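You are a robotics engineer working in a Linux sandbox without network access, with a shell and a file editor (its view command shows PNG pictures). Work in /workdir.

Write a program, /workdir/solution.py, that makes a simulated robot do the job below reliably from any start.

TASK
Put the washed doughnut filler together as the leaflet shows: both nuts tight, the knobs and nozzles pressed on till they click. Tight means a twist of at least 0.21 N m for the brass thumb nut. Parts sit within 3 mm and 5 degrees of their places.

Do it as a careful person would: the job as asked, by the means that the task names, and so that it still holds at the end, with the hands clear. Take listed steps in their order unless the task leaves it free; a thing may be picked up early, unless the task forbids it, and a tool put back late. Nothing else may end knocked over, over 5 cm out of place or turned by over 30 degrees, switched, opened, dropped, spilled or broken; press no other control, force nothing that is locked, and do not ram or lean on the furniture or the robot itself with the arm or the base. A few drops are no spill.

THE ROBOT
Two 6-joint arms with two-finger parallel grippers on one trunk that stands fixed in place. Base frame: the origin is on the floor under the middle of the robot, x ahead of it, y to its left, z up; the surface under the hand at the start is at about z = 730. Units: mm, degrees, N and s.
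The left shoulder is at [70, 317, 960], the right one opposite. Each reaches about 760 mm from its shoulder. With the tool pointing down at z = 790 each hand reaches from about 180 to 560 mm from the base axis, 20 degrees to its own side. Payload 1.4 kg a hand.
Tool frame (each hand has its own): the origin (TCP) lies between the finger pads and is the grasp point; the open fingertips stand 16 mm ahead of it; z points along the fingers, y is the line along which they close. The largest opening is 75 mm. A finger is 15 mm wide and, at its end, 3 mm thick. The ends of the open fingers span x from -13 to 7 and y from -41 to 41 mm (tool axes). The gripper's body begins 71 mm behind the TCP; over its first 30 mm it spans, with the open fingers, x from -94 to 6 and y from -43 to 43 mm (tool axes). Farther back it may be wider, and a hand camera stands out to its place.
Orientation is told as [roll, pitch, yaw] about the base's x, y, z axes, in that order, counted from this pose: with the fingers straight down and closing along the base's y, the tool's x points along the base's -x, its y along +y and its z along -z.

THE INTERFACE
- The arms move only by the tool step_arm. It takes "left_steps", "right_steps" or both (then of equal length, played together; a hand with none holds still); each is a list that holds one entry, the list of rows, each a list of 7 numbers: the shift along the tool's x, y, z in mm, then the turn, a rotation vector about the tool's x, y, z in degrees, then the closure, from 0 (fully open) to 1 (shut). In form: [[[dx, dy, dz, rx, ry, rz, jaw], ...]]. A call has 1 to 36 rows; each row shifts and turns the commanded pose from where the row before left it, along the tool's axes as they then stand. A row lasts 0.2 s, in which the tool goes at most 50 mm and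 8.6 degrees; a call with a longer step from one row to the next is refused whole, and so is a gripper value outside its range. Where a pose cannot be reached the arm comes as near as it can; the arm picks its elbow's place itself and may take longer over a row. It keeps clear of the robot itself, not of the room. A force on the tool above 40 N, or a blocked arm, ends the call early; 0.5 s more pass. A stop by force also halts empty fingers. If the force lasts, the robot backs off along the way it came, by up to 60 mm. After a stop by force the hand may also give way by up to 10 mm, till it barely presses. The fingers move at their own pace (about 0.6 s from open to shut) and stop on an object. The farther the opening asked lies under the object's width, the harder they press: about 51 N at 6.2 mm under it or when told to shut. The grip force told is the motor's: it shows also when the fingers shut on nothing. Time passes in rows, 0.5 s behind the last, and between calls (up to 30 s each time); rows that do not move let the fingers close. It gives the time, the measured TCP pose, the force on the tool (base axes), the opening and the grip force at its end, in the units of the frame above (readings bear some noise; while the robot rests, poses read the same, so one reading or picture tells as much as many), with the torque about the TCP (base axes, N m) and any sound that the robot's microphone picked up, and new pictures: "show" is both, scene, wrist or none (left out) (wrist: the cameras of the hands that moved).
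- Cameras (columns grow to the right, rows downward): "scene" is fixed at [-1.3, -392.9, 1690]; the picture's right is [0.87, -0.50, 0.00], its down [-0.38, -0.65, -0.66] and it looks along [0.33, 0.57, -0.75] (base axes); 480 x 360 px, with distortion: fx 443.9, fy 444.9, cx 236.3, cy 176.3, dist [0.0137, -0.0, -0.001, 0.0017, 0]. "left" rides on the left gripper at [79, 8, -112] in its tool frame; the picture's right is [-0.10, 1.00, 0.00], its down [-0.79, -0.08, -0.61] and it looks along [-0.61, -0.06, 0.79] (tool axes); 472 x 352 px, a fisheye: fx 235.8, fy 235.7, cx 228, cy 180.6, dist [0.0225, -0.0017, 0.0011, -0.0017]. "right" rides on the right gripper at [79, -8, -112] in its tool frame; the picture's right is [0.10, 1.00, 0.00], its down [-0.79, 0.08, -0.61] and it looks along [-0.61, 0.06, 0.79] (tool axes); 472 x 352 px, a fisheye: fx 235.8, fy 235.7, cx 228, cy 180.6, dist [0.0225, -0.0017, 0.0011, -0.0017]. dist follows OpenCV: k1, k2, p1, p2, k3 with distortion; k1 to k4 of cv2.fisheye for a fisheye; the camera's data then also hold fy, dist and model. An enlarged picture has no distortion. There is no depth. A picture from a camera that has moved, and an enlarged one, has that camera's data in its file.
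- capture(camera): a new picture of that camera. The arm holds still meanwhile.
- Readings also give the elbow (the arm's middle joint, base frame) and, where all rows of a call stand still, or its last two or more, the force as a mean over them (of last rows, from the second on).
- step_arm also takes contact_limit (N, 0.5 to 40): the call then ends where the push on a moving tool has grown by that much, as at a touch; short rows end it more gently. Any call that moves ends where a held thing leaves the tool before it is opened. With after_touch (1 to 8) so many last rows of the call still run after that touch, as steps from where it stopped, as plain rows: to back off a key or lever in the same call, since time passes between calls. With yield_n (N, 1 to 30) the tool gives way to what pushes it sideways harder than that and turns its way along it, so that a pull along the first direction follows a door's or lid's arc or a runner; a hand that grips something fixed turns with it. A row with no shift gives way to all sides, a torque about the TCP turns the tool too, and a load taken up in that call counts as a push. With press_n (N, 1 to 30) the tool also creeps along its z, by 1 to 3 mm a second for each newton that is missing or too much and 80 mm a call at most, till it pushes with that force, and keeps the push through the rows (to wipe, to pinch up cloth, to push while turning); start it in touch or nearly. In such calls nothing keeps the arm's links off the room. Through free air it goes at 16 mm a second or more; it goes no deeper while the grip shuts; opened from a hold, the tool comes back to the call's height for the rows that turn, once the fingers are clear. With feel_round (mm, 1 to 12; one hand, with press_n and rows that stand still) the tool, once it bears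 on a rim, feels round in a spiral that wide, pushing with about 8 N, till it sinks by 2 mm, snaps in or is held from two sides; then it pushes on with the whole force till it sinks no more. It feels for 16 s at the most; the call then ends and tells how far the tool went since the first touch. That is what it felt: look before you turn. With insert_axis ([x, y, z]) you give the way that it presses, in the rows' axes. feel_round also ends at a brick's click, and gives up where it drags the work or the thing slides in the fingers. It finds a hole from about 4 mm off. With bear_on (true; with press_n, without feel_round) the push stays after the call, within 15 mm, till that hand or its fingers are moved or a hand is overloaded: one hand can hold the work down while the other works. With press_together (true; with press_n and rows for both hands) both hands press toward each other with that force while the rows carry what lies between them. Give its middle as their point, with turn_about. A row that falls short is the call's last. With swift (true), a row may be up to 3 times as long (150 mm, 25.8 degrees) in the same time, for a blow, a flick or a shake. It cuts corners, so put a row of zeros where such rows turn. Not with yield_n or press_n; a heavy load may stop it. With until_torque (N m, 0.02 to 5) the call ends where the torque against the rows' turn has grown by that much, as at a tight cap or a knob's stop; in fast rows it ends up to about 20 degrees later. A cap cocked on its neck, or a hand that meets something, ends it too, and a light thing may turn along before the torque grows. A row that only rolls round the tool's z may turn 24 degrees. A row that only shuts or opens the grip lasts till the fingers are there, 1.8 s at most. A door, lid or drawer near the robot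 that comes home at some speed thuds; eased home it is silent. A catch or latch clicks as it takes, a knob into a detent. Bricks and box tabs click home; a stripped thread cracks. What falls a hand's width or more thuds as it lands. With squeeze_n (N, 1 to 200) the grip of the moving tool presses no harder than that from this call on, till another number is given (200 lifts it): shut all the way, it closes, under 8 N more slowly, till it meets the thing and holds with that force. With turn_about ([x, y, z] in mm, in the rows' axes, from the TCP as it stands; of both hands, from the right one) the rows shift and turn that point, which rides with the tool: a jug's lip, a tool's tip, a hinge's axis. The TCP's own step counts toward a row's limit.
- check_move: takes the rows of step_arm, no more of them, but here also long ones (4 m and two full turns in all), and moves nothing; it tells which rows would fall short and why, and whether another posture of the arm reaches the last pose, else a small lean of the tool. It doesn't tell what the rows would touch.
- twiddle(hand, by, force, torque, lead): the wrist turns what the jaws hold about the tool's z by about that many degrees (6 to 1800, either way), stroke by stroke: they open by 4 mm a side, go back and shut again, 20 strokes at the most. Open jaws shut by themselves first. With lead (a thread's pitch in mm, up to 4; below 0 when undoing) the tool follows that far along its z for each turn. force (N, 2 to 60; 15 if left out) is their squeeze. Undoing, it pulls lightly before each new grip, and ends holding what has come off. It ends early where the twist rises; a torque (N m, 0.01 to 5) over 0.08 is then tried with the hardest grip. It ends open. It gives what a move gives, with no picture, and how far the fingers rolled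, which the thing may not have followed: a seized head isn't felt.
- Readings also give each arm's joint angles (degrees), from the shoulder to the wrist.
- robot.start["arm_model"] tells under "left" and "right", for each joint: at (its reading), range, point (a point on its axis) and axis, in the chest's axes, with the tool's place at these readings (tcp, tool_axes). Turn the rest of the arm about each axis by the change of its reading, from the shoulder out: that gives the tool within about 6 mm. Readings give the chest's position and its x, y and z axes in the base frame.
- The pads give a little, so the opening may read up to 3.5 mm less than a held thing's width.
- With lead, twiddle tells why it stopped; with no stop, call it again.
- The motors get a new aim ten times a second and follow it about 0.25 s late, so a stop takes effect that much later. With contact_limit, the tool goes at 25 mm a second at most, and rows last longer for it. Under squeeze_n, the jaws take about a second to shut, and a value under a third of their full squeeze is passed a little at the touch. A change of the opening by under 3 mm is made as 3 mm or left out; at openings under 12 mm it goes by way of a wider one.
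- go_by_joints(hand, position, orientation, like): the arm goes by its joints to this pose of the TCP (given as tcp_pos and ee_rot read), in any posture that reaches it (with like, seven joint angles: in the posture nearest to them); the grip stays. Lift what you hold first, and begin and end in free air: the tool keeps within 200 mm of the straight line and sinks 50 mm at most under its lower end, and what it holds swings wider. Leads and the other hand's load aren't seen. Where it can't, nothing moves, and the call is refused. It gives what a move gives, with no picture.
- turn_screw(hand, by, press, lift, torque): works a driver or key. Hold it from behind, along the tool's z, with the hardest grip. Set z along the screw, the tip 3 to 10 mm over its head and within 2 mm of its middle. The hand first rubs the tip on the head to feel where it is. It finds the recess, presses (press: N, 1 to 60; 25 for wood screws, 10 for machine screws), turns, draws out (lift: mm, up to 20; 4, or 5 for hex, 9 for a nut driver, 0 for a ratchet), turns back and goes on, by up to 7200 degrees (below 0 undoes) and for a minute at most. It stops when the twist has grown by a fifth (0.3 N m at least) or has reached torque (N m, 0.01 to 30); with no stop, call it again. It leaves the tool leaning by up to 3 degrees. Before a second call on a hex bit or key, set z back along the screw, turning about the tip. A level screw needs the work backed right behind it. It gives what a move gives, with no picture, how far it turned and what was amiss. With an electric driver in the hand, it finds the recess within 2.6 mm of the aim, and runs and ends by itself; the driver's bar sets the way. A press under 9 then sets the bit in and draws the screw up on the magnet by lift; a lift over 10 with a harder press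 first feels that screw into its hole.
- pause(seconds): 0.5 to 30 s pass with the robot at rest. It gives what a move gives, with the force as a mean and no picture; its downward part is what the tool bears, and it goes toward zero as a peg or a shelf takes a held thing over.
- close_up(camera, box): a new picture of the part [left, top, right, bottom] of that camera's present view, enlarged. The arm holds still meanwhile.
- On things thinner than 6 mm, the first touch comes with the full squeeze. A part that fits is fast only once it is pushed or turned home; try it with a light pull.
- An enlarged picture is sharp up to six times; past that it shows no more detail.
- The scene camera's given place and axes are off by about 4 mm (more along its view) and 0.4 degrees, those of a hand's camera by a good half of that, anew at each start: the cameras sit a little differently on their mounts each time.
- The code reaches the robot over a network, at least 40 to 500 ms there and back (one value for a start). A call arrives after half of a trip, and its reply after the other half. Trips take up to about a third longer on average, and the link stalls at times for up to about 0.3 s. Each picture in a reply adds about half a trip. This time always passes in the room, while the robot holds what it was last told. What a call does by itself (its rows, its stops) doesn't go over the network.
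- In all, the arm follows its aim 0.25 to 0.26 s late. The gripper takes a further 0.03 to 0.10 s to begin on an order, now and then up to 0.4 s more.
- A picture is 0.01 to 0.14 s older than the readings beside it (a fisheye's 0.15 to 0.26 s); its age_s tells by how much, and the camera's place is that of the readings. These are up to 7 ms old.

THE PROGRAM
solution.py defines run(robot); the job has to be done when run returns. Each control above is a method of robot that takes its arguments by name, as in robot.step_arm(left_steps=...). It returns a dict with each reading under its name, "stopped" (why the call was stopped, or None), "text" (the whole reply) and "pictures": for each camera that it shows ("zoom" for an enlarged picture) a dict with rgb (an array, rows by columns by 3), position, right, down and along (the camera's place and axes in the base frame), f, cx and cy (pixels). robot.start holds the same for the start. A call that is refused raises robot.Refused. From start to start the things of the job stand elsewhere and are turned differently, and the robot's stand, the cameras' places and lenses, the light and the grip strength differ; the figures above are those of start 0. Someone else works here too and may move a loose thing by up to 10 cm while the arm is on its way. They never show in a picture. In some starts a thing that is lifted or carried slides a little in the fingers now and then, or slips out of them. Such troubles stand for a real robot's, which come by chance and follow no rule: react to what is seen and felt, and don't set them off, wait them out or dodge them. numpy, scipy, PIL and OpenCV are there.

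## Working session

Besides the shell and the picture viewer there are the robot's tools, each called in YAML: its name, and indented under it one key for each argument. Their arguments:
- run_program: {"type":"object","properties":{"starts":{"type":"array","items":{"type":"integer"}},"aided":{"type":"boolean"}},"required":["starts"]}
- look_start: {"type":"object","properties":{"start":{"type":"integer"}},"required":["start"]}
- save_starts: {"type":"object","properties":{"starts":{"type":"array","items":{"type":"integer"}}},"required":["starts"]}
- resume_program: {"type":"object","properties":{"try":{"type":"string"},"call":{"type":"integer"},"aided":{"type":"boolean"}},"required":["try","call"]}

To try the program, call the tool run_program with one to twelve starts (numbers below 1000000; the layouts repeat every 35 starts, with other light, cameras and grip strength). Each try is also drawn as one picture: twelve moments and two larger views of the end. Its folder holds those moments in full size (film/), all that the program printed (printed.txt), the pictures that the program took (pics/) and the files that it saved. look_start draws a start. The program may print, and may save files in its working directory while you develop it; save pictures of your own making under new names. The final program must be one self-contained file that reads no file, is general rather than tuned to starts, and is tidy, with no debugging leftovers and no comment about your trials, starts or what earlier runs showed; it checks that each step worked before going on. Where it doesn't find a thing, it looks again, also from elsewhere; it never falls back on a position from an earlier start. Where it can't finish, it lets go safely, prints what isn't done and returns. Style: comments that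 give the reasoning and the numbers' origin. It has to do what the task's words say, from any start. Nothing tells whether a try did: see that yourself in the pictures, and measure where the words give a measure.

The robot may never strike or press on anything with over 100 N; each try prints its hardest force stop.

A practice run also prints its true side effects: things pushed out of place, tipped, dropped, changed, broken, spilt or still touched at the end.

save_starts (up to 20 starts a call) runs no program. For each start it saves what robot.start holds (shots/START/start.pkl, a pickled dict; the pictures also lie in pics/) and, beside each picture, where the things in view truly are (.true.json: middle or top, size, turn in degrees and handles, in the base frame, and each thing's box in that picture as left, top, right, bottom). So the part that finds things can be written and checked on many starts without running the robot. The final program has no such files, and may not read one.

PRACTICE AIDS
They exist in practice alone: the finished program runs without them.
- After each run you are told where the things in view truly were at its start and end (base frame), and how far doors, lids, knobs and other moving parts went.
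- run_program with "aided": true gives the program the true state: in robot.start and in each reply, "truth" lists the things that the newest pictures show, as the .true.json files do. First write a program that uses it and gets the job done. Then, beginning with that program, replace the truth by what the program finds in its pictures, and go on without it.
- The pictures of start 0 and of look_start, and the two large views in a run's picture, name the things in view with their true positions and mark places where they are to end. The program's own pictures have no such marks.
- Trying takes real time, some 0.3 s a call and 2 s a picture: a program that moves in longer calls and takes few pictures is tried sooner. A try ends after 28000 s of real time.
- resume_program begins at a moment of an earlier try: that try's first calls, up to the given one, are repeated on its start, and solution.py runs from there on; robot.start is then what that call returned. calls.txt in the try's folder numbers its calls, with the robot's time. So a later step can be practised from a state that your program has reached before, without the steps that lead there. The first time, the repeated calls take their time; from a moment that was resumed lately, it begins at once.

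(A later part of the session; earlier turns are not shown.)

```bash
cd /workdir; cat src/f_arm.py
```

```text
# ---------------------------------------------------------------------------------------------
# An arm
# ---------------------------------------------------------------------------------------------
DOWN = np.diag([-1.0, 1, -1, 1])    # the tool with its fingers straight down
# From robot.start["arm_model"]: the way to each joint, its axis, and the way on to the TCP.
LINKS = shift([(0, 0, 0), (20, 0, 0), (0, 0, 264), (245, 0, 60), (0, 0, -74), (0, 0, 0)])
AXES = np.array([Z, Y, Y, Y, X, Z])
FLANGE = shift((-44, 0, -166.3)) @ DOWN
# The joints' ranges, counted from those links, less 4 degrees for the readings' errors.
LOWEST, HIGHEST = np.array([[-140, -84, -62, -174, -84, -114], [140, 114, 81, -6, 84, 114]])
# The joints are springs (N m a degree, from the force readings), and stick till their aim leads
# by the angles of FRICTION. Sideways the tool gives some 5 mm for a newton, so it is pushed by
# leading each joint's aim by just the angle that the wanted force takes.
STIFFNESS = np.radians([80, 80, 80, 10, 10, 10])
FRICTION = np.array([0.18, 0.38, 0.28, 0.33, 0.16, 0.2])
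# A finger from its tip backward: z, how far it reaches toward -x, and how thick it is.
FINGER = np.array([(16, -8.5, 2.8), (11, -12.5, 3.7), (6, -16, 4.5), (0, -20.5, 5.5), (-7, -27, 6.7),
                   (-15, -34, 8.7), (-25, -43, 13), (-36, -56, 18), (-49, -85, 22), (-62, -92, 22)])


def finger_shape(side):
    """The outline that a finger shows its camera; y counts from the finger's inner face."""
    shape = Shape(2.5)
    inner = [(3, 0.15, 16), (-8, 0.15, 16), (-19, 0.15, 1.5), (-42, 1.6, -24.5)]
    outer = [(4.5, 2.8, 16), (5, 7.6, -12.5), (4.2, 17.3, -37)]
    for corners in np.array(inner) * [1, side, 1], np.array(outer) * [1, side, 1]:
        for a, b in zip(corners, corners[1:]):
            shape.line(a, b)
    shape.line((3.7, 0.5 * side, 16), (3.7, 2.3 * side, 16))
    return shape


def hand_spheres():
    """Spheres (x, y, z, radius) that cover the hand, each with the side to which it opens."""
    rows = []
    for z in (14.6, 10.5, 6, 1, -5, -12, -21, -32, -44, -57):
        far, thick = (np.interp(-z, -FINGER[:, 0], FINGER[:, i]) for i in (1, 2))
        r = thick / 2
        rows += [(x, side * r, z, r, side) for side in (1, -1)
                 for x in np.linspace(far + r, 5 - r, 3 if z > 0 else 4)]
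    # Farther from the fingertips the pose is less sure, so these are 3 mm larger than the parts.
    rows += [(x, side * 24, -74, 3, side) for x in (-94, -44, 6) for side in (1, -1)]      # carriers
    rows += [(*corner, 3, 0) for corner in lattice((-94, 6), (-43, 43), (-71, -101))]      # palm
    rows += [(*middle, 23, 0) for middle in lattice((-75, -44, -13), (-24, 24), [-89])]
    rows += [(-44, 0, -125, 34, 0), (-44, 0, -166, 37, 0), (-85, 0, -120, 22, 0)]          # motors
    rows += [(79, 0, -112, 24, 0), (48, 0, -112, 14, 0), (20, 0, -112, 14, 0)]             # camera
    return np.array(rows)


HAND = hand_spheres()
FOREARM = np.array([(x, 0, 60.0) for x in (65, 125, 185, 245)])


def joints_of(poses, shoulder):
    """Joint angles for tool poses, as the motors would read them; NaN where out of reach."""
    wrist = apply(poses, np.array([[-44, 0, -166.3]]))[..., 0, :] - shoulder
    swivel = np.degrees(np.arctan2(wrist[..., 1], wrist[..., 0]))
    axes = turn(Z, -swivel) @ poses @ DOWN
    pitch = np.arctan2(axes[..., 0, 2], axes[..., 2, 2])
    out = norm(wrist[..., :2]) - 20 + 74 * np.sin(pitch)
    up = wrist[..., 2] + 74 * np.cos(pitch)
    forearm = np.hypot(245, 60)
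    cosine = (out ** 2 + up ** 2 - 264 ** 2 - forearm ** 2) / (2 * 264 * forearm)
    bend = np.arccos(np.where(np.abs(cosine) < 1, cosine, np.nan))
    lean = np.arctan2(out, up) - np.arctan2(forearm * np.sin(bend), 264 + forearm * np.cos(bend))
    elbow = bend + np.arctan2(60, 245) - np.pi / 2
    angles = [lean, elbow, pitch - lean - elbow, np.arcsin(np.clip(-axes[..., 1, 2], -1, 1)),
              np.arctan2(axes[..., 1, 0], axes[..., 1, 1])]
    return np.stack([swivel, *np.degrees(angles)], -1)


def leeway(joints):
    """How far the joint nearest to its limit is from it; below 0 where out of reach."""
    return np.nan_to_num(np.minimum(joints - LOWEST, HIGHEST - joints).min(-1), nan=-90)


class Mishap(Exception):
    """A step did not go as meant."""


class Arm:
    # What is left of the readings' error once the joints' offsets are known. It changes over
    # some 100 mm of travel.
    WOBBLE = (0.7, 0.7, 0.7, 0.17, 0.17, 0.17)

    def __init__(self, robot, scene, side):
        self.robot, self.scene, self.side = robot, scene, side
        self.shoulder = np.array([60.0, 300 if side == "left" else -300, 960])
        # Each joint reads up to a few degrees wrong, and the whole arm sags a little.
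        self.foot = scene.add(None, np.eye(4), (2, 2, 1, 0.7, 0.7, 0))
        self.foot.motion = shift(self.shoulder)
        self.links = []
        for axis in AXES:
            doubt = np.concatenate([[0.6] * 3, 0.25 + 1.4 * axis])
            self.links.append(scene.add(([self.foot] + self.links)[-1], np.eye(4), doubt))
        self.flange = scene.add(self.links[-1], np.eye(4), (2.5, 2.5, 2.5, 0.3, 0.3, 1.5))
        self.flange.motion = FLANGE
        self.hand = scene.add(self.flange, np.eye(4), self.WOBBLE)
        self.fingers = [Frame(self.hand, np.eye(4), None, finger_shape(side)) for side in (1, -1)]
        self.reading, self.jaw, self.load = None, 0.0, None
        self.read(robot.start)
        self.aims, self.bias = self.joints, np.zeros(6)
        picture = robot.start["pictures"][side]
        mount = shift(picture["position"])
        mount[:3, :3] = Rotation.from_matrix(np.transpose([picture[k] for k in ("right", "down", "along")])).as_matrix()
        self.camera = scene.add(self.hand, inverse(self.reading) @ mount, (2, 2, 2, 0.25, 0.25, 0.25))
        self.lens = View(picture, self.camera, self.blinds())    # to tell what a pose would show
        self.white = None

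    def read(self, reply):
        """Take in a reply's readings."""
        self.reply, before = reply, self.reading
        self.reading = shift(reply[self.side + "_tcp_pos"])
        angles = Rotation.from_euler("xyz", reply[self.side + "_ee_rot"], degrees=True)
        self.reading[:3, :3] = angles.as_matrix() @ DOWN[:3, :3]
        self.joints = joints_of(self.reading, self.shoulder)
        self.opening = reply[self.side + "_grip_width"]
        for link, motion in zip(self.links, LINKS @ turn(AXES, self.joints)):
            link.motion = motion
        for finger, side in zip(self.fingers, (1, -1)):
            finger.motion = shift(side * self.opening / 2 * Y)
        if before is not None:
            travel = norm(twist_between(before, self.reading, place_of(before)) * [1, 1, 1, 3, 3, 3])
            self.scene.fade(self.hand, np.exp(-travel / 150), self.WOBBLE)

    def chain(self, joints, true=True):
        """The poses of the six links and of the tool at these joint readings."""
        pose, poses = (self.foot.pose if true else self.foot.motion), []
        for i, link in enumerate(self.links):
            pose = pose @ LINKS[i] @ turn(AXES[i], joints[..., i]) @ (link.local if true else np.eye(4))
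            poses.append(pose)
        return poses + [pose @ FLANGE @ (self.flange.local @ self.hand.local if true else np.eye(4))]

    def blinds(self, open_fingers=False):
        """The corners of the hand's parts that stand in its camera's view."""
        wide = self.opening / 2 + 20
        pieces = [np.vstack([lattice((-60, 7), (-wide, 0, wide), [-56]), lattice((-60, 15), (-45, 45), (-75, -130))])]
        if not open_fingers:
            corners = np.array([(x, y, z) for z, far, thick in FINGER for x in (far, 5) for y in (0, thick)])
            pieces += [(corners + self.opening / 2 * Y) * [1, side, 1] for side in (1, -1)]
        return [apply(self.hand.pose, piece) for piece in pieces]

    def readings_for(self, poses):
        """The joint readings at which the tool truly has these poses."""
        joints = joints_of(poses, self.shoulder)
        for _ in range(2):
            joints = np.where(np.isnan(joints).any(-1, keepdims=True), (LOWEST + HIGHEST) / 2, joints)
            miss = inverse(self.chain(joints)[-1]) @ self.chain(joints, False)[-1]
            joints = joints_of(poses @ miss, self.shoulder)
        return joints

    def gaps(self, joints, opening, solids, loaded=False):
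        """How far each sphere of the arm, and each point of its load, is from the solids."""
        links = self.chain(joints)
        hand = HAND[:, :3] + np.multiply.outer(np.divide(opening, 2), HAND[:, 4:] * Y)
        points, radii = [apply(links[-1], hand), apply(links[2], FOREARM)], [HAND[:, 3], [45] * len(FOREARM)]
        if loaded and self.load:
            points.append(apply(links[-1] @ self.load.local, self.load.shape.hull))
            radii.append([2] * len(self.load.shape.hull))
        return np.concatenate([gap(solids, p, max(r) + 20) - r for p, r in zip(points, radii)], -1)

    def call(self, control, **arguments):
        reply = getattr(self.robot, control)(**arguments)
        self.read(reply)
        return reply

    def relax(self):
        """Command the pose that the arm has. That ends any push, and makes the command known."""
        self.aims, reply = self.joints, self.reply
        self.call("go_by_joints", hand=self.side, position=list(reply[self.side + "_tcp_pos"]),
                  orientation=list(reply[self.side + "_ee_rot"]))

    def play(self, aims, **options):
        """Command these joint angles, one row for each set."""
        poses = self.chain(np.array([self.aims, *aims]), False)[-1]
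        steps = inverse(poses[:-1]) @ poses[1:]
        rows = np.column_stack([place_of(steps), turn_of(steps), [self.jaw] * len(steps)])
        self.aims = aims[-1]
        for first in range(0, len(rows), 36):
            options[self.side + "_steps"] = [rows[first:first + 36].tolist()]
            stopped = self.call("step_arm", **options)["stopped"]
            if stopped:
                self.relax()
            if self.load and self.opening < self.load.width - 6:
                raise Mishap(f"the {self.load.kind.name} slipped out of the fingers")
            if stopped:
                raise Mishap(stopped)

    def grip(self, opening, squeeze=200):
        self.jaw = float(np.clip(1 - opening / 75, 0, 1))
        self.play([self.aims], squeeze_n=squeeze)

    def give(self, force, point, torque=0 * Z):
        """How far each joint's aim has to lead for a force at a point (N) and a torque (N m)."""
        links = np.array(self.chain(self.joints)[:6])
        axes = (links[:, :3, :3] @ AXES[..., None])[..., 0]
        return (np.cross(axes, point - place_of(links)) @ force / 1000 + axes @ torque) / STIFFNESS

    def sag(self):
        """The lead that carries the arm's unbalanced weight and its load."""
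        return self.bias + (self.give(self.load.kind.weight * Z, place_of(self.load.pose)) if self.load else 0)

    def steer(self, corners, pace, rest=1, **options):
        """Take the aims through these corners at `pace` mm a row, setting off and stopping gently."""
        aims = np.vstack([np.linspace(a, b, 40) for a, b in zip([self.aims, *corners], corners)])
        poses = self.chain(aims, False)[-1]
        steps = inverse(poses[:-1]) @ poses[1:]
        # A degree counts as 5 mm, which keeps a row under its limits of 50 mm and 8.6 degrees.
        way = np.cumsum([0, *np.maximum(norm(place_of(steps)), 5 * norm(turn_of(steps)))])
        count = np.arange(int(way[-1] / pace) + 3)
        speeds = np.minimum(np.minimum(count, count[::-1]) + 1, 3)
        marks = way[-1] * np.cumsum([*speeds, *[0] * rest]) / speeds.sum()
        self.play(np.transpose([np.interp(marks, way, angles) for angles in aims.T]), **options)

    def follow(self, corners, pace, **options):
        """Go through these joint readings in free air. Each aim leads by the joint's friction."""
        corners, start, sag = np.array(corners), self.joints, self.sag()
        legs = np.diff([start, *corners], axis=0)
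        lead, leads = (self.aims - start - sag).clip(-FRICTION / 2, FRICTION / 2), []
        for leg in legs:
            lead = np.where(np.abs(leg) > 0.1, FRICTION * np.tanh(leg / 0.25), lead)
            leads.append(lead)
        self.steer(corners + leads + sag, pace, **options)
        miss = corners[-1] - self.joints
        if np.abs(miss).max() > 3:
            self.relax()
            raise Mishap("the arm did not get where it was sent")
        self.bias = (self.bias + 0.2 * miss).clip(-1.5, 1.5)

    def glide(self, target, pace=12):
        """Go straight to a pose near by."""
        count = 1 + int(norm(place_of(target) - place_of(self.hand.pose)) / 15)
        joints = self.readings_for(between(self.hand.pose, target, np.linspace(0, 1, count + 1)[1:]))
        if leeway(joints).min() < -4:
            raise Mishap("a pose is out of reach")
        self.follow(joints, pace)

    def settle(self, target, within, tries=4):
        """Glide to a pose, and again as long as the joints' friction leaves the tool off it."""
        for _ in range(tries):
            self.glide(target, 8)
            miss = twist_between(self.hand.pose, target, place_of(target))
            note("settle", miss)
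            if norm(miss[:3] * [1, 1, 0.6]) < within and norm(miss[3:]) < within:
                break

    def travel(self, target):
        """Go to a pose by the shortest of many ways that keeps clear of all that is known."""
        start, end = self.joints, self.readings_for(target)
        solids, opening = self.scene.solids([self.load]), max(self.opening, 75 * (1 - self.jaw))
        if leeway(end) < -4:
            raise Mishap("a pose is out of reach")
        # Leaning the shoulder back lifts the hand, and bending the elbow draws it in.
        lifts = np.array([(0, -lean, bend, lean - bend, 0, 0) for lean, bend in
                          ((0, 0), (6, 0), (13, 0), (21, 0), (30, 0), (18, 12), (30, 15), (42, 20), (12, 15))])
        routes = [np.array([start, *np.clip([start + a, end + b], LOWEST - 2, HIGHEST + 2), end])
                  for a in lifts for b in lifts]
        lengths = np.array([norm(np.diff(route, axis=0) * [6, 7, 6, 3, 3, 1.5]).sum() for route in routes])
        ends = self.gaps(np.array([start, end]), opening, solids, True).clip(max=18)
        best = np.inf, None
        for i in np.argsort(lengths):
            if lengths[i] > best[0]:
                break
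            legs = [np.linspace(a, b, 2 + int(np.abs(b - a).max() / 2)) for a, b in zip(routes[i], routes[i][1:])]
            joints = np.vstack(legs)
            # Each sphere should keep 18 mm off, or at least as far as it is at the nearer end.
            from_ends = [norm(joints - q)[:, None] for q in (start, end)]
            wanted = np.minimum(18, np.minimum(ends[0] + from_ends[0], ends[1] + from_ends[1]))
            gaps = self.gaps(joints, opening, solids, True)
            cost = lengths[i] + 3 * ((wanted - gaps).clip(0).max(1) ** 2).sum()
            if cost < best[0] and (gaps > np.minimum(3, ends.min(0) - 1)).all():
                best = cost, routes[i]
        if best[1] is None:
            raise Mishap("there is no clear way")
        self.follow(best[1][1:], 28 if self.load else 38)
```

```bash
cd /workdir; cat src/g_search.py src/h_grasp.py
```

```text
# ---------------------------------------------------------------------------------------------
# Finding things: outlines are tried all over the bench, and the best few are fitted.
# ---------------------------------------------------------------------------------------------
def visible_outline(group, eye, most):
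    """Up to `most` edge samples that a group of (shape, pose) shows to the eye."""
    points, tangents = (np.concatenate(a) for a in zip(*[shape.outline(pose, eye) for shape, pose in group]))
    seen = np.flatnonzero(in_sight([s for shape, pose in group for s in shape.solids_at(pose)], points, eye))
    seen = seen[np.linspace(0, len(seen) - 1, min(most, len(seen))).astype(int)]
    return points[seen], tangents[seen]


def peaks(scores, places, count, apart):
    """The indices of the best scores whose places are at least `apart` from each other."""
    scores, found = scores.copy(), []
    while len(found) < count and len(scores) and scores.max() > 0:
        found.append(np.argmax(scores))
        scores[norm(places - places[found[-1]]) < apart] = 0
    return found


def find_fixture(scene, views, frames, xs, ys, share=0.37):
    """Look for the body, a tray (with what it holds) or the leaflet, within these ranges."""
    for view in views:
        view.pose = view.camera.pose
    places = lattice(np.arange(*xs, 6), np.arange(*ys, 6), [BENCH])
    places = places[np.any([view.shows(places) for view in views], 0)]
    if not len(places):
        return
    middle, yaws, votes = places.mean(0), np.arange(-24, 25, 4), []
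    for yaw in yaws:
        frames[0].local = shift(middle) @ turn(Z, yaw)
        group = [(frame.shape, frame.pose) for frame in frames]
        sums, counts = np.sum([view.votes(*visible_outline(group, view.eye, 160), places - middle, 3)
                               for view in views], 0)
        votes.append(sums / np.maximum(160, counts.max()))
    votes, before, results = np.array(votes), scene.save(), []
    for i in peaks(votes.max(0) - 0.15, places, 3, 12):
        pose = shift(places[i]) @ turn(Z, yaws[votes[:, i].argmax()])
        scene.reset(frames[0], None, pose, (30, 30, 0.2, 0.05, 0.05, 6))
        tally = scene.fit(scene.things + frames, views, 8, 4)
        matched, expected = sum(tally[frame] for frame in frames)
        note("fixture", frames[0].pose, votes[:, i].max(), matched, expected)
        # A true match finds about half of its edges, a false one under a third.
        if matched > share * expected and expected > 0.3 * sum(len(frame.shape.edges) for frame in frames):
            results.append((matched, scene.save()))
        scene.restore(before)
    if results:
        scene.restore(max(results, key=lambda result: result[0])[1])
        scene.things += frames
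    for view in views:
        view.pose = view.camera.pose


def floor_at(solids, places):
    """The height of what a part would rest on at these places: the highest level top."""
    floor = np.full(len(places), BENCH)
    for frame, half, is_round in solids:
        if not is_round and frame[2, 2] > 0.99 and half[2] < 100:
            over = (np.abs((places - place_of(frame)) @ frame[:3, :2]) < half[:2]).all(1)
            floor[over] = np.maximum(floor[over], frame[2, 3] + half[2])
    return floor


def attitudes_of(kind):
    """The ways a part may lie, as (turn, whether it leans on something)."""
    ways = []
    for rest in kind.rests:
        upright = kind.is_round and abs(rest[2, 2]) > 0.5
        ways += [(turn(Z, yaw) @ rest, False) for yaw in ([0] if upright else np.arange(0, 180, 15))]
    if kind.is_round and kind is not BALL:
        ways += [(turn(Z, yaw) @ turn(Y, tilt), True)
                 for tilt, step in ((25, 45), (63, 24)) for yaw in range(0, 360, step)]
    return ways


def guesses(kind, views, solids, places):
    """For each place, the level and the leaning pose that the views support best, with scores."""
    floor = floor_at(solids, places)
    middles = np.column_stack([places[:, :2], floor + kind.size.min() / 2 + 0.3 * np.ptp(kind.size)])
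    room = gap(solids, middles, 12)
    seen = np.array([(room > 0.3 * kind.size.min()) & view.shows(middles) & (norm(middles - view.eye) < 620)
                     for view in views])
    for row, view in zip(seen, views):
        row[row] = in_sight(solids, middles[row], view.eye)
    tints, busy = (np.sum(seen * values, 0) / np.maximum(seen.sum(0), 1) for values in (
        [view.tint(middles, kind.colour) for view in views], [view.busy(middles) for view in views]))
    wanted = (tints > (0.15 if (kind.colour == GREY).all() else 0.35)) & (busy > 0.04)
    raised = [solid for solid in solids if solid[1].max() < 400]
    by_a_prop = np.abs(gap(raised, places + 8 * Z)) < 0.4 * kind.size.max()
    scores, poses = np.zeros((2, len(places))), shift([places, places])
    tiles = (places[:, :2] // 80) @ [1000, 1]
    for tile in np.unique(tiles[wanted]):
        cells = np.flatnonzero(wanted & (tiles == tile))
        middle = middles[cells].mean(0)
        merit = [row[cells].mean() / norm(view.eye - middle) ** 2 for row, view in zip(seen, views)]
        chosen = [i for i in np.argsort(merit)[-4:] if merit[i]]
        for attitude, leans in attitudes_of(kind):
            if leans and not by_a_prop[cells].any():
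                continue
            spots = np.column_stack([places[cells, :2], floor[cells] + kind.height(attitude)])
            if leans:   # its low end is then on the bench
                spots[:, 2] = BENCH + kind.height(attitude)
            total = np.zeros((2, len(cells)))
            for i in chosen:
                outline = visible_outline([(kind.shape, shift(middle) @ attitude)], views[i].eye, 40)
                total += views[i].votes(*outline, spots - middle, 2) * seen[i, cells]
            score, row = total[0] / (total[1] + 20) * (by_a_prop[cells] | (not leans)), int(leans)
            better = score > scores[row, cells]
            scores[row, cells[better]], poses[row, cells[better]] = score[better], shift(spots[better]) @ attitude
    return scores, poses


def likeness(scene, part, views):
    """How well the views bear out a part, from 0 to 1: by its edges, and by its colour.

    Print and patterns match any outline in part, so what matches as well beside it counts less.
    """
    others, skin = scene.solids([part]), apply(part.pose, part.shape.skin)
    matched, expected, tints = 0, 8, [[0.0]]
    for view in views:
        mask = scene.samples(view, [part], others + part.shape.solids_at(part.pose))[0]
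        if mask.any():
            pixels, along, across = view.lines(*(a[mask] for a in part.shape.outline(part.pose, view.eye)))
            doubt = np.hypot(1.1, 0.45 * view.focal[0] / norm(view.eye - place_of(part.pose)))
            here, *beside = (view.edges_near((pixels + 5 * doubt * way[:2], along, across),
                                             np.full(len(pixels), doubt))[1] for way in (0 * X, *circle(5)))
            fresh = view.fresh[view.cell(pixels)]
            matched, expected = matched + (here - 0.8 * np.mean(beside, 0)) @ fresh, expected + fresh.sum()
        tints.append(view.tint(skin[view.shows(skin) & in_sight(others, skin, view.eye)], part.kind.colour))
    return matched / expected * min(1, 0.2 + 1.5 * np.concatenate(tints).mean())


def can_rest(part, solids):
    """Whether a part is outside all solids and, if it is not level, has something to lean on."""
    hull = apply(part.pose, part.shape.hull)
    gaps, tilt = gap(solids, hull), angle(part.pose[:3, 2], Z)
    leans = part.kind is not BALL and abs((tilt + 45) % 90 - 45) > 10
    return -5 < gaps.min() < 6 and (not leans or gaps[hull[:, 2] > hull[:, 2].min() + 7].min() < 6)


# Doubts about a part: in a holder, lying level somewhere, or leaning on something.
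SEATED, LEVEL, LEANING = (0.7, 0.7, 0.3, 0.5, 0.5, 0.5), (3, 3, 1, 1, 1, 8), (4, 4, 4, 10, 10, 10)


def settle(scene, part, pose, doubt, views, widest=3):
    """Fit a part from a guess at how it lies. Gives its likeness."""
    solids, middle = scene.solids([part]), place_of(pose)
    views = sorted((view for view in views if view.shows(middle)),
                   key=lambda view: norm(view.eye - middle) + 300 * (not in_sight(solids, middle, view.eye)))[:5]
    scene.set_down(part, pose, doubt)
    scene.fit([part], views, 6, widest)
    return likeness(scene, part, views) * can_rest(part, solids)


def find_part(scene, part, views, places, tries):
    """Where such a part may lie, as (likeness, pose, doubt), the likeliest first."""
    scores, poses = guesses(part.kind, views, scene.solids([part]), places)
    apart, found = 0.7 * part.kind.size.min(), []
    for i in peaks(scores.max(0) - 0.1, places, tries, apart):
        near = np.flatnonzero(norm(places - places[i]) < apart)
        for row, doubt, credit in (0, LEVEL, 1), (1, LEANING, 0.85):   # a free fit flatters
            j = near[scores[row, near].argmax()]
            if scores[row, j] > 0.6 * scores[:, i].max():
                for pose in [poses[row, j], poses[row, j] @ turn(X, 180)][:len(part.kind.rests)]:
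                    found.append((credit * settle(scene, part, pose, doubt, views), part.pose, doubt))
    return sorted(found, key=lambda item: -item[0])


# ---------------------------------------------------------------------------------------------
# Grasps. A part is taken with a grasp that also suits the place it goes to; if there is none,
# it is first put down somewhere else, or another way up, by either arm.
# ---------------------------------------------------------------------------------------------
BACK_OFF = 45.0   # the hand comes and goes along its fingers by this much


class Grasp:
    """The tool's pose in a part's frame, the width that it spans, and how far it opens for it."""

    def __init__(self, pose, width, opening, cost):
        self.pose, self.width, self.opening, self.cost = pose, width, opening, cost


@functools.cache
def grasps_of(kind):
    """The fingers close across the part's axis at one of its holds, pitched in 10 degree steps."""
    # Where on the pads the part is pinched (x, z), and the cost: the tips are for parts that lie low.
    pinches = [(-3, 8, 0), (-1, 11.5, 0.4)] + [(0, 9.5, 0)] * (kind is NUT)
    pitches = [0] if kind is BALL else range(-170, 190, 10) if kind.is_round else range(-50, 60, 10)
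    frames = [(shift(z * Z) @ turn(Z, 0 if kind.is_round else 90) @ turn(Y, pitch), kind.size[0], cost)
              for z, cost in kind.holds for pitch in pitches]
    if kind in (BARREL, NUT):   # end to end, for one that lies far away
        frames.append((turn(X, 90), kind.size[2], 2))
    grasps = [Grasp(frame @ DOWN @ shift((-x, 0, -z)), width, min(75, width + play), cost + tips + tight)
              for frame, width, cost in frames for x, z, tips in pinches for play, tight in ((15, 0), (8, 1.5))]
    palm = HAND[HAND[:, 4] == 0]
    return [g for g in grasps if (gap(kind.shape.solids, apply(g.pose, palm[:, :3]), 50) > palm[:, 3]).all()]


def efforts(arm, kind, pose, way_out, solids, allowed=None):
    """What each grasp costs on a part at this pose, which comes free by the shift `way_out`.

    A part looks the same in all its spins, so the best one counts; its tool pose is given too.
    """
    grasps = grasps_of(kind)
    tools = pose @ kind.spins @ np.array([grasp.pose for grasp in grasps])[:, None]
    costs = 3 * (1 + tools[..., 2, 2])    # the fingers had best point down
    costs[(costs > 3.3) | (leeway(joints_of(tools, arm.shoulder)) < -4)] = np.inf
    if allowed is not None:
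        costs[~allowed] = np.inf
    openings = np.array([grasp.opening for grasp in grasps])
    for lift, back in (0, 0), (1, 0), (0, 1), (0.4, 0), (0, 0.4):
        alive = np.nonzero(np.isfinite(costs))
        if not len(alive[0]):
            break
        stations = shift(lift * way_out) @ tools[alive] @ shift(-back * BACK_OFF * Z)
        joints = arm.readings_for(stations)
        spare, gaps = leeway(joints), arm.gaps(np.nan_to_num(joints), openings[alive[0]], solids)
        cost = ((7 - gaps).clip(0) ** 2).sum(1) / 120 + (15 - spare).clip(0) ** 2 / 200
        if back == 1:   # from here the camera has to see the part
            cost += 3 * ~in_sight(solids, place_of(stations @ arm.camera.local), place_of(pose))
        costs[alive] += np.where((spare < 0) | (gaps.min(1) < 0.8), np.inf, cost)
    return costs.min(1), tools[np.arange(len(grasps)), costs.argmin(1)]
```

```bash
cd /workdir; cat src/i_bench.py src/j_job.py
```

```text
# ---------------------------------------------------------------------------------------------
# Looking round the bench
# ---------------------------------------------------------------------------------------------
def tool_at(arm, azimuth, radius, height, tilt, yaw=0.0):
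    """A pose told round the arm's shoulder: tilt leans the fingertips away from it."""
    place = shift(np.stack(np.broadcast_arrays(radius, 0, height), -1))
    return shift(arm.shoulder * [1, 1, 0]) @ turn(Z, azimuth) @ place @ turn(Y, -tilt) @ turn(Z, yaw) @ DOWN


class Bench:
    """What is known of the bench, and the ways of finding out more."""

    def __init__(self, robot):
        self.scene = scene = Scene()
        self.left, self.right = (Arm(robot, scene, side) for side in ("left", "right"))
        scene.things.append(Frame(None, np.eye(4), None, TRUNK))
        self.body = scene.anchor
        self.deep_tray, self.flat_tray, self.leaflet, self.room = (
            scene.add(None, np.eye(4), [0] * 6, shape) for shape in (DEEP_TRAY, FLAT_TRAY, LEAFLET, ROOM))
        self.parts = [self.new_part(kind) for kind in [BALL] * 3 + [NUT] * 2 + [BARREL] * 3]
        for tray, holds in (self.deep_tray, DEEP_TRAY_HOLDS), (self.flat_tray, FLAT_TRAY_HOLDS):
            self.parts += [self.new_part(kind, tray, local) for kind, local in holds]
        self.views = []

    def new_part(self, kind, parent=None, local=np.eye(4)):
        part = self.scene.add(parent, local, SEATED, kind.shape)
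        part.kind = kind
        return part

    def picture(self, arm, points=None):
        """A view from the arm's camera: the whole of it, or enlarged round these points."""
        if points is None:
            picture = arm.robot.capture(camera=arm.side)["pictures"][arm.side]
        else:
            arm.lens.pose = arm.camera.pose
            pixels = arm.lens.project(points)
            half = np.clip(np.ptp(pixels, axis=0).max() / 2 + 15, 50, 150)
            middle = np.clip((pixels.min(0) + pixels.max(0)) / 2, half + 1, [471 - half, 351 - half])
            box = [int(v) for v in (*(middle - half), *(middle + half))]
            picture = arm.robot.close_up(camera=arm.side, box=box)["pictures"]["zoom"]
        if arm.white is None:   # the first picture, over the bench, shows how the camera sits on the hand
            view = View(picture, arm.camera, arm.blinds(True))
            self.scene.fit(arm.fingers, [view], 8, 10, self.scene.first_guess(arm.fingers, view))
            arm.white = view.white
        return View(picture, arm.camera, arm.blinds(), arm.white)

    def look(self, arm, points=None, without=()):
        """Take a picture and correct the scene by it. Gives the view."""
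        scene, view = self.scene, self.picture(arm, points)
        things = [thing for thing in scene.things if thing is not self.leaflet and thing not in without]
        before = scene.save()
        guess = scene.first_guess([thing for thing in things if thing is not arm.load], view) if points is None else None
        matched, expected = sum(scene.fit(things, [view], 6, 4 if points is None else 7, guess).values())
        note("look", arm, view, things, matched, expected)
        if matched < 0.25 * expected:   # a true match finds half of the edges or more
            scene.restore(before)
            view.pose = arm.camera.pose
        return view

    def keep(self, view):
        """Keep a view for searching."""
        self.views.append(self.scene.kept(view, self.scene.things))

    def find_fixtures(self):
        """Look down from high up, to the front and to either side, till all four are found."""
        scene, arm = self.scene, self.left
        wanted = [(self.body, (280, 540), (120, 380)), (self.deep_tray, (180, 480), (400, 640)),
                  (self.flat_tray, (240, 560), (-200, 80))]
        for azimuth, radius, tilt in ((25, 320, 0), (0, 320, 0), (-30, 320, 0), (-30, 380, 18), (-5, 380, 18),
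                                      (30, 380, 18), (15, 280, 0), (-15, 280, 0), (40, 340, 8), (-40, 340, 8)):
            arm.follow([joints_of(tool_at(arm, azimuth, radius, 990, tilt), arm.shoulder)], 38)
            view, was_lost = self.look(arm), self.body not in scene.things
            for fixture, xs, ys in wanted:
                if fixture not in scene.things:
                    held = [part for part in self.parts if part.parent is fixture]
                    find_fixture(scene, [view], [fixture] + held, xs, ys)
            if self.body not in scene.things:
                continue
            if was_lost:
                scene.reset(self.room, self.body, np.eye(4), (5, 1, 0.3, 0, 0, 0.7))
                scene.things.append(self.room)
            self.keep(view)
            if len(self.views) >= 3 and all(fixture in scene.things for fixture, _, _ in wanted):
                x, y, _ = apply(self.body.pose, 230 * X[None])[0]    # the leaflet stands behind the filler
                find_fixture(scene, self.views, [self.leaflet], (x - 60, x + 60), (y - 140, y + 140), 0.28)
            if self.leaflet in scene.things:
                self.views = [scene.kept(view, scene.things) for view in self.views]
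                return
        raise Mishap("the filler, its trays or its leaflet are not to be seen")

    def vantages(self, arm):
        """Tool poses to look from, well clear of what is known and above anything that is not."""
        poses = tool_at(arm, *lattice(range(-60, 81, 14), (220, 300, 370, 440), (860, 920, 980),
                                      (-12, 8, 28), (-75, 0, 75)).T)
        joints = arm.readings_for(poses)
        clear = arm.gaps(np.nan_to_num(joints), 75, self.scene.solids()).min(1) > 19
        return poses[clear & (leeway(joints) > 3)]

    def sights(self, arm, cameras, points):
        """How well each camera pose shows each point: 1 from 250 mm, less from farther off."""
        solids = self.scene.solids([part for part in self.parts if part.kind is BALL])
        merit = np.zeros((len(cameras), len(points)))
        for row, arm.lens.pose in zip(merit, cameras):
            row[:] = arm.lens.shows(points) * (250 / norm(points - arm.lens.eye).clip(250)) ** 2
        if len(points) < len(cameras):
            return merit * np.transpose([in_sight(solids, place_of(cameras), point) for point in points])
        return merit * [in_sight(solids, points, place_of(camera)) for camera in cameras]

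    def places(self, step, middle=None, radius=np.inf):
        """A lattice of places on the bench, as far as the arms reach."""
        places = apply(self.body.pose, lattice(np.arange(-220, 290, step), np.arange(-440, 520, step), [0]))
        return places if middle is None else places[norm((places - middle)[:, :2]) < radius]

    def scan(self, places, most):
        """Take the views that add most to what the kept ones show of these places."""
        arm, solids = self.left, self.scene.solids()
        points = np.column_stack([places[:, :2], floor_at(solids, places) + 12])
        points = points[gap(solids, points, 12) > 8]
        poses = self.vantages(arm)
        poses = poses[np.random.default_rng(len(self.views)).permutation(len(poses))[:200]]
        merits = self.sights(arm, poses @ arm.camera.local, points).clip(max=0.6)
        need = 1.2 - self.sights(arm, np.reshape([view.pose for view in self.views], (-1, 4, 4)), points).clip(max=0.6).sum(0)
        chosen = []
        while len(chosen) < most:
            gains = (merits * need.clip(0) ** 2).sum(1)
            gains[chosen] = 0
            if gains.max() < 0.003 * len(points):
                break
            chosen.append(np.argmax(gains))
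            need -= merits[chosen[-1]]
        note("scan", len(points), len(chosen), (need > 0.6).mean(), (need > 1.1).mean())
        joints = list(arm.readings_for(poses[chosen])) if chosen else []
        while joints:
            nearest = joints.pop(np.argmin(norm((joints - arm.joints) * [2, 2, 2, 1, 1, 0.7])))
            arm.travel(arm.chain(nearest)[-1])
            self.keep(self.look(arm))

    def inspect(self, part, guesses):
        """Go close, and keep the guess (pose, doubt) that an enlarged view bears out, if any."""
        scene, middle = self.scene, place_of(guesses[0][0])
        arm = self.left
        poses = self.vantages(arm)
        cameras = poses @ arm.camera.local
        around = middle + 0.5 * part.kind.size.min() * np.array([X, -X, Y, -Y, Z])
        slant = angle(place_of(cameras) - middle, Z)
        merit = self.sights(arm, cameras, around).mean(1) * np.exp(-((slant - 35) / 50) ** 2)
        merit *= np.exp(-(angle(cameras[:, :3, 2], middle - place_of(cameras)) / 60) ** 2)
        arm.travel(poses[np.argmax(merit - norm(place_of(poses) - place_of(arm.hand.pose)) / 3000)])
        wide = self.look(arm)
        close = self.picture(arm, middle + 0.6 * part.kind.size.max() * np.vstack([np.eye(3), -np.eye(3)]))
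        views = [scene.kept(view, scene.things) for view in (wide, close)]
        results = []
        for pose, doubt in guesses:
            settle(scene, part, pose, doubt, self.views[-12:] + views[:1])
            score = settle(scene, part, part.pose, doubt, views[1:], 6)
            results.append((score * (1 if doubt is LEVEL else 0.85), part.pose, doubt))
        score, pose, doubt = max(results, key=lambda result: result[0])
        note("inspect", part, [r[0] for r in results], pose, views[1])
        self.views.append(views[0])
        scene.set_down(part, pose, doubt)
        return score > 0.17

    def search(self, parts, places):
        """Search the kept views for these parts, all of one kind, and inspect what turns up."""
        scene = self.scene
        found = find_part(scene, parts[0], self.views, places, len(parts) + 4)
        for _ in range(len(parts) + 3):
            if not parts or not found or found[0][0] < 0.08:
                break
            near = [norm(place_of(pose) - place_of(found[0][1])) < 0.8 * parts[0].kind.size.min() for _, pose, _ in found]
            if self.inspect(parts[0], [item[1:] for item, is_near in zip(found, near) if is_near][:4]):
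                scene.things.append(parts.pop(0))
                self.views = [scene.kept(view, scene.things[-1:]) for view in self.views]
            found = [item for item, is_near in zip(found, near) if not is_near]

    def lost(self, kind):
        return [part for part in self.parts if part.kind is kind and part not in self.scene.things]

    def find_parts(self, middle=None, radius=np.inf):
        """Look for all parts whose place is not known."""
        self.scan(self.places(25, middle, radius), 12)
        for view in self.views:
            view.pose = view.camera.pose
        for kind in KINDS:
            if self.lost(kind):
                self.search(self.lost(kind), self.places(4, middle, radius))


# ---------------------------------------------------------------------------------------------
# The job
# ---------------------------------------------------------------------------------------------
class Seat:
    """Where a part goes on the body, how deep it goes in, and how hard it is pressed there."""

    def __init__(self, kind, local, depth, force):
        self.kind, self.local, self.depth, self.force = kind, local, depth, force
        self.part = None


def seats():
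    """The leaflet's steps, in its order. Heights are those of the parts' middles."""
    def row(kind, ys, z, depth, force):
        return [Seat(kind, shift((0, y, z)), depth, force) for y in ys]
    return (row(BALL, ROW, 82, 8, 0) + row(BARREL, ROW, 97, 8, 5) + row(PLATE, [0], 129, 29, 6)
            + row(NUT, STUDS, 150.8, 8, 3) + row(PISTON, ROW, 130.3, 64, 10) + row(BAR, [0], 172.2, 24, 6)
            + row(KNOB, ROW, 191, 11.5, 26)
            + [Seat(NOZZLE, shift((-72, y, 50.6)) @ turn(Y, -90), 16, 25) for y in ROW])


class Job(Bench):
    def __init__(self, robot):
        super().__init__(robot)
        self.seats = seats()

    def park(self, arm):
        side = np.sign(arm.shoulder[1])
        arm.follow([joints_of(tool_at(arm, 25 * side, 260, 1000, 0), arm.shoulder)], 38)

    def prepare(self):
        self.left.relax()
        self.right.relax()
        self.park(self.right)
        self.find_fixtures()
        self.find_parts()

    def pick_efforts(self, arm, part, allowed=None):
        return efforts(arm, part.kind, part.pose, 35 * Z, self.scene.solids([part]), allowed)

    def seat_efforts(self, part, seat, allowed=None):
        goal = self.body.pose @ seat.local
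        return efforts(self.left, part.kind, goal, (seat.depth + 12) * goal[:3, 2], self.scene.solids([part]), allowed)

    def aim(self, arm, goal):
        """The tool pose that brings the held part to a pose, by the least turn."""
        part = arm.load
        pose = part.pose
        if part.kind is BALL:
            wanted = pose.copy()
        elif part.kind.is_round:
            wanted = swing(pose[:3, 2], goal[:3, 2]) @ pose
        else:
            wanted = min(goal @ part.kind.spins, key=lambda spun: norm(turn_of(inverse(spun) @ pose)))
        wanted[:3, 3] = place_of(goal)
        return wanted @ inverse(part.local)

    def pick(self, arm, part, grasp, tool):
        scene = self.scene
        relative = shift(-place_of(part.pose)) @ tool
        arm.grip(grasp.opening)
        arm.travel(tool @ shift(-BACK_OFF * Z))
        scene.loosen(part, (1.5, 1.5, 0.3, 0.3, 0.3, 2))
        self.look(arm)
        self.look(arm, apply(part.pose, part.shape.hull))
        spins = part.pose @ part.kind.spins @ grasp.pose
        tool = spins[np.argmin(norm(turn_of(inverse(spins) @ tool)))]
        note("pick", part, tool)
        arm.settle(tool @ shift(-25 * Z), 3)
        arm.settle(tool, 1.3)
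        arm.grip(0)
        note("gripped", arm.opening, grasp.width)
        if not -5 < arm.opening - grasp.width < 2.5:
            arm.grip(grasp.opening)
            raise Mishap(f"the fingers missed the {part.kind.name}")
        arm.load, part.width = part, arm.opening
        scene.reset(part, arm.hand, inverse(grasp.pose), IN_HAND)
        arm.glide(shift(35 * Z) @ arm.hand.pose)

    def above(self, seat, height):
        return self.body.pose @ seat.local @ shift(height * Z)

    def offset(self, part, seat):
        """Where a part is, counted from its seat."""
        return place_of(inverse(self.above(seat, 0)) @ part.pose)

    def look_close(self, part, seat):
        poses = np.array([part.pose, self.above(seat, seat.depth / 2)])
        self.look(self.left, apply(poses, part.shape.hull).reshape(-1, 3))

    def bring(self, part, seat, grasp):
        """Carry the held part to just before its seat, and see how it lies in the fingers."""
        arm = self.left
        allowed = np.array([g is grasp for g in grasps_of(part.kind)])
        costs, tools = self.seat_efforts(part, seat, allowed)
        arm.travel(shift((seat.depth + 16) * self.above(seat, 0)[:3, 2]) @ tools[allowed][0])
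        self.look(arm)
        self.look_close(part, seat)
        arm.glide(self.aim(arm, self.above(seat, seat.depth + 7)), 8)
        self.look_close(part, seat)
        note("inhand", twist_between(inverse(grasp.pose), part.local, place_of(part.local)))

    def push(self, seat, height, force, sideways=(0, 0), pace=4, off=(0, 0)):
        """Send the held part to a height over its seat, and push it on from there with a force."""
        arm, pose = self.left, self.above(seat, height) @ shift((*off, 0))
        goal = arm.readings_for(self.aim(arm, pose))
        onward = arm.readings_for(self.aim(arm, pose @ shift(-4 * Z))) - goal
        tip = place_of(arm.load.pose @ shift(-seat.kind.size[2] / 2 * Z))
        aims = goal + arm.sag() + (3 * onward).clip(-FRICTION, FRICTION)
        arm.steer([aims + arm.give(pose[:3, :3] @ [*sideways, -force], tip)], pace)
        return self.offset(arm.load, seat)

    def enter(self, part, seat):
        """Tap the part lightly on its seat's mouth, at and round the aim, till it goes in."""
        arm = self.left
        for off in [0 * X] * 2 + [*(1.3 * circle(4)), 0 * X, *(2.4 * circle(6))]:
            arm.settle(self.aim(arm, self.above(seat, seat.depth + 2.5) @ shift(off)), 0.8, 3)
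            hover = self.offset(part, seat)
            reached = self.push(seat, seat.depth - 4, 1.5, off=off[:2])
            note("tap", off, hover, reached, arm.reply["left_contact_force"])
            if reached[2] < seat.depth - 3.5:
                return
            arm.glide(self.aim(arm, self.above(seat, seat.depth + 6)))
        raise Mishap(f"the {part.kind.name} does not go in")

    def press(self, part, seat):
        """Push the part on, harder whenever it stops, up to the seat's force. Tells if it clicked."""
        force, height = 2, self.offset(part, seat)[2]
        while True:
            before, height = height, self.push(seat, max(height - 10, min(height, 0) - 1), force, pace=6)[2]
            note("press", force, self.offset(part, seat), angle(part.pose[:3, 2], self.above(seat, 0)[:3, 2]), self.left.reply["left_contact_force"])
            if "snap" in self.left.reply["text"]:
                return True
            if before - height < 3:
                if force >= seat.force:
                    return
                force = min(force + 4, seat.force)

    def let_go(self, part, grasp):
        arm = self.left
        self.scene.set_down(part, part.pose, (1, 1, 2, 2, 2, 1))
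        arm.load = None
        arm.steer([arm.joints + arm.sag()], 10, 0)
        arm.grip(grasp.opening)
        arm.glide(arm.hand.pose @ shift(-BACK_OFF * Z))

    def put(self, part, seat, grasp):
        arm, scene = self.left, self.scene
        self.bring(part, seat, grasp)
        if seat.force:
            self.enter(part, seat)
            self.press(part, seat)
        else:
            arm.settle(self.aim(arm, self.above(seat, 0)), 1.5)
        self.let_go(part, grasp)
        if part.kind is BALL:
            scene.reset(part, self.body, shift(-26 * Z) @ seat.local, (1, 1, 3, 0, 0, 0))
        self.look(arm)
        self.look(arm, apply(part.pose, part.shape.hull))
        note("placed", self.offset(part, seat), angle(part.pose[:3, 2], self.above(seat, 0)[:3, 2]))
        seat.part = part

    def fetch(self, seat):
        placed = [other.part for other in self.seats]
        options = []
        for part in self.parts:
            if part.kind is seat.kind and part not in placed and part in self.scene.things:
                costs, tools = self.pick_efforts(self.left, part)
                costs += self.seat_efforts(part, seat, np.isfinite(costs))[0] + [g.cost for g in grasps_of(part.kind)]
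                options.append((costs.min(), part, grasps_of(part.kind)[costs.argmin()], tools[costs.argmin()]))
        cost, part, grasp, tool = min(options, key=lambda option: option[0])
        note("plan", part, [o[0] for o in options], grasp.pose)
        if not np.isfinite(cost):
            raise Mishap("no grasp")
        self.pick(self.left, part, grasp, tool)
        return part, grasp

    def fill(self, seat):
        part, grasp = self.fetch(seat)
        self.put(part, seat, grasp)


IN_HAND = (2, 0.3, 2, 0.5, 3, 0.5)
```

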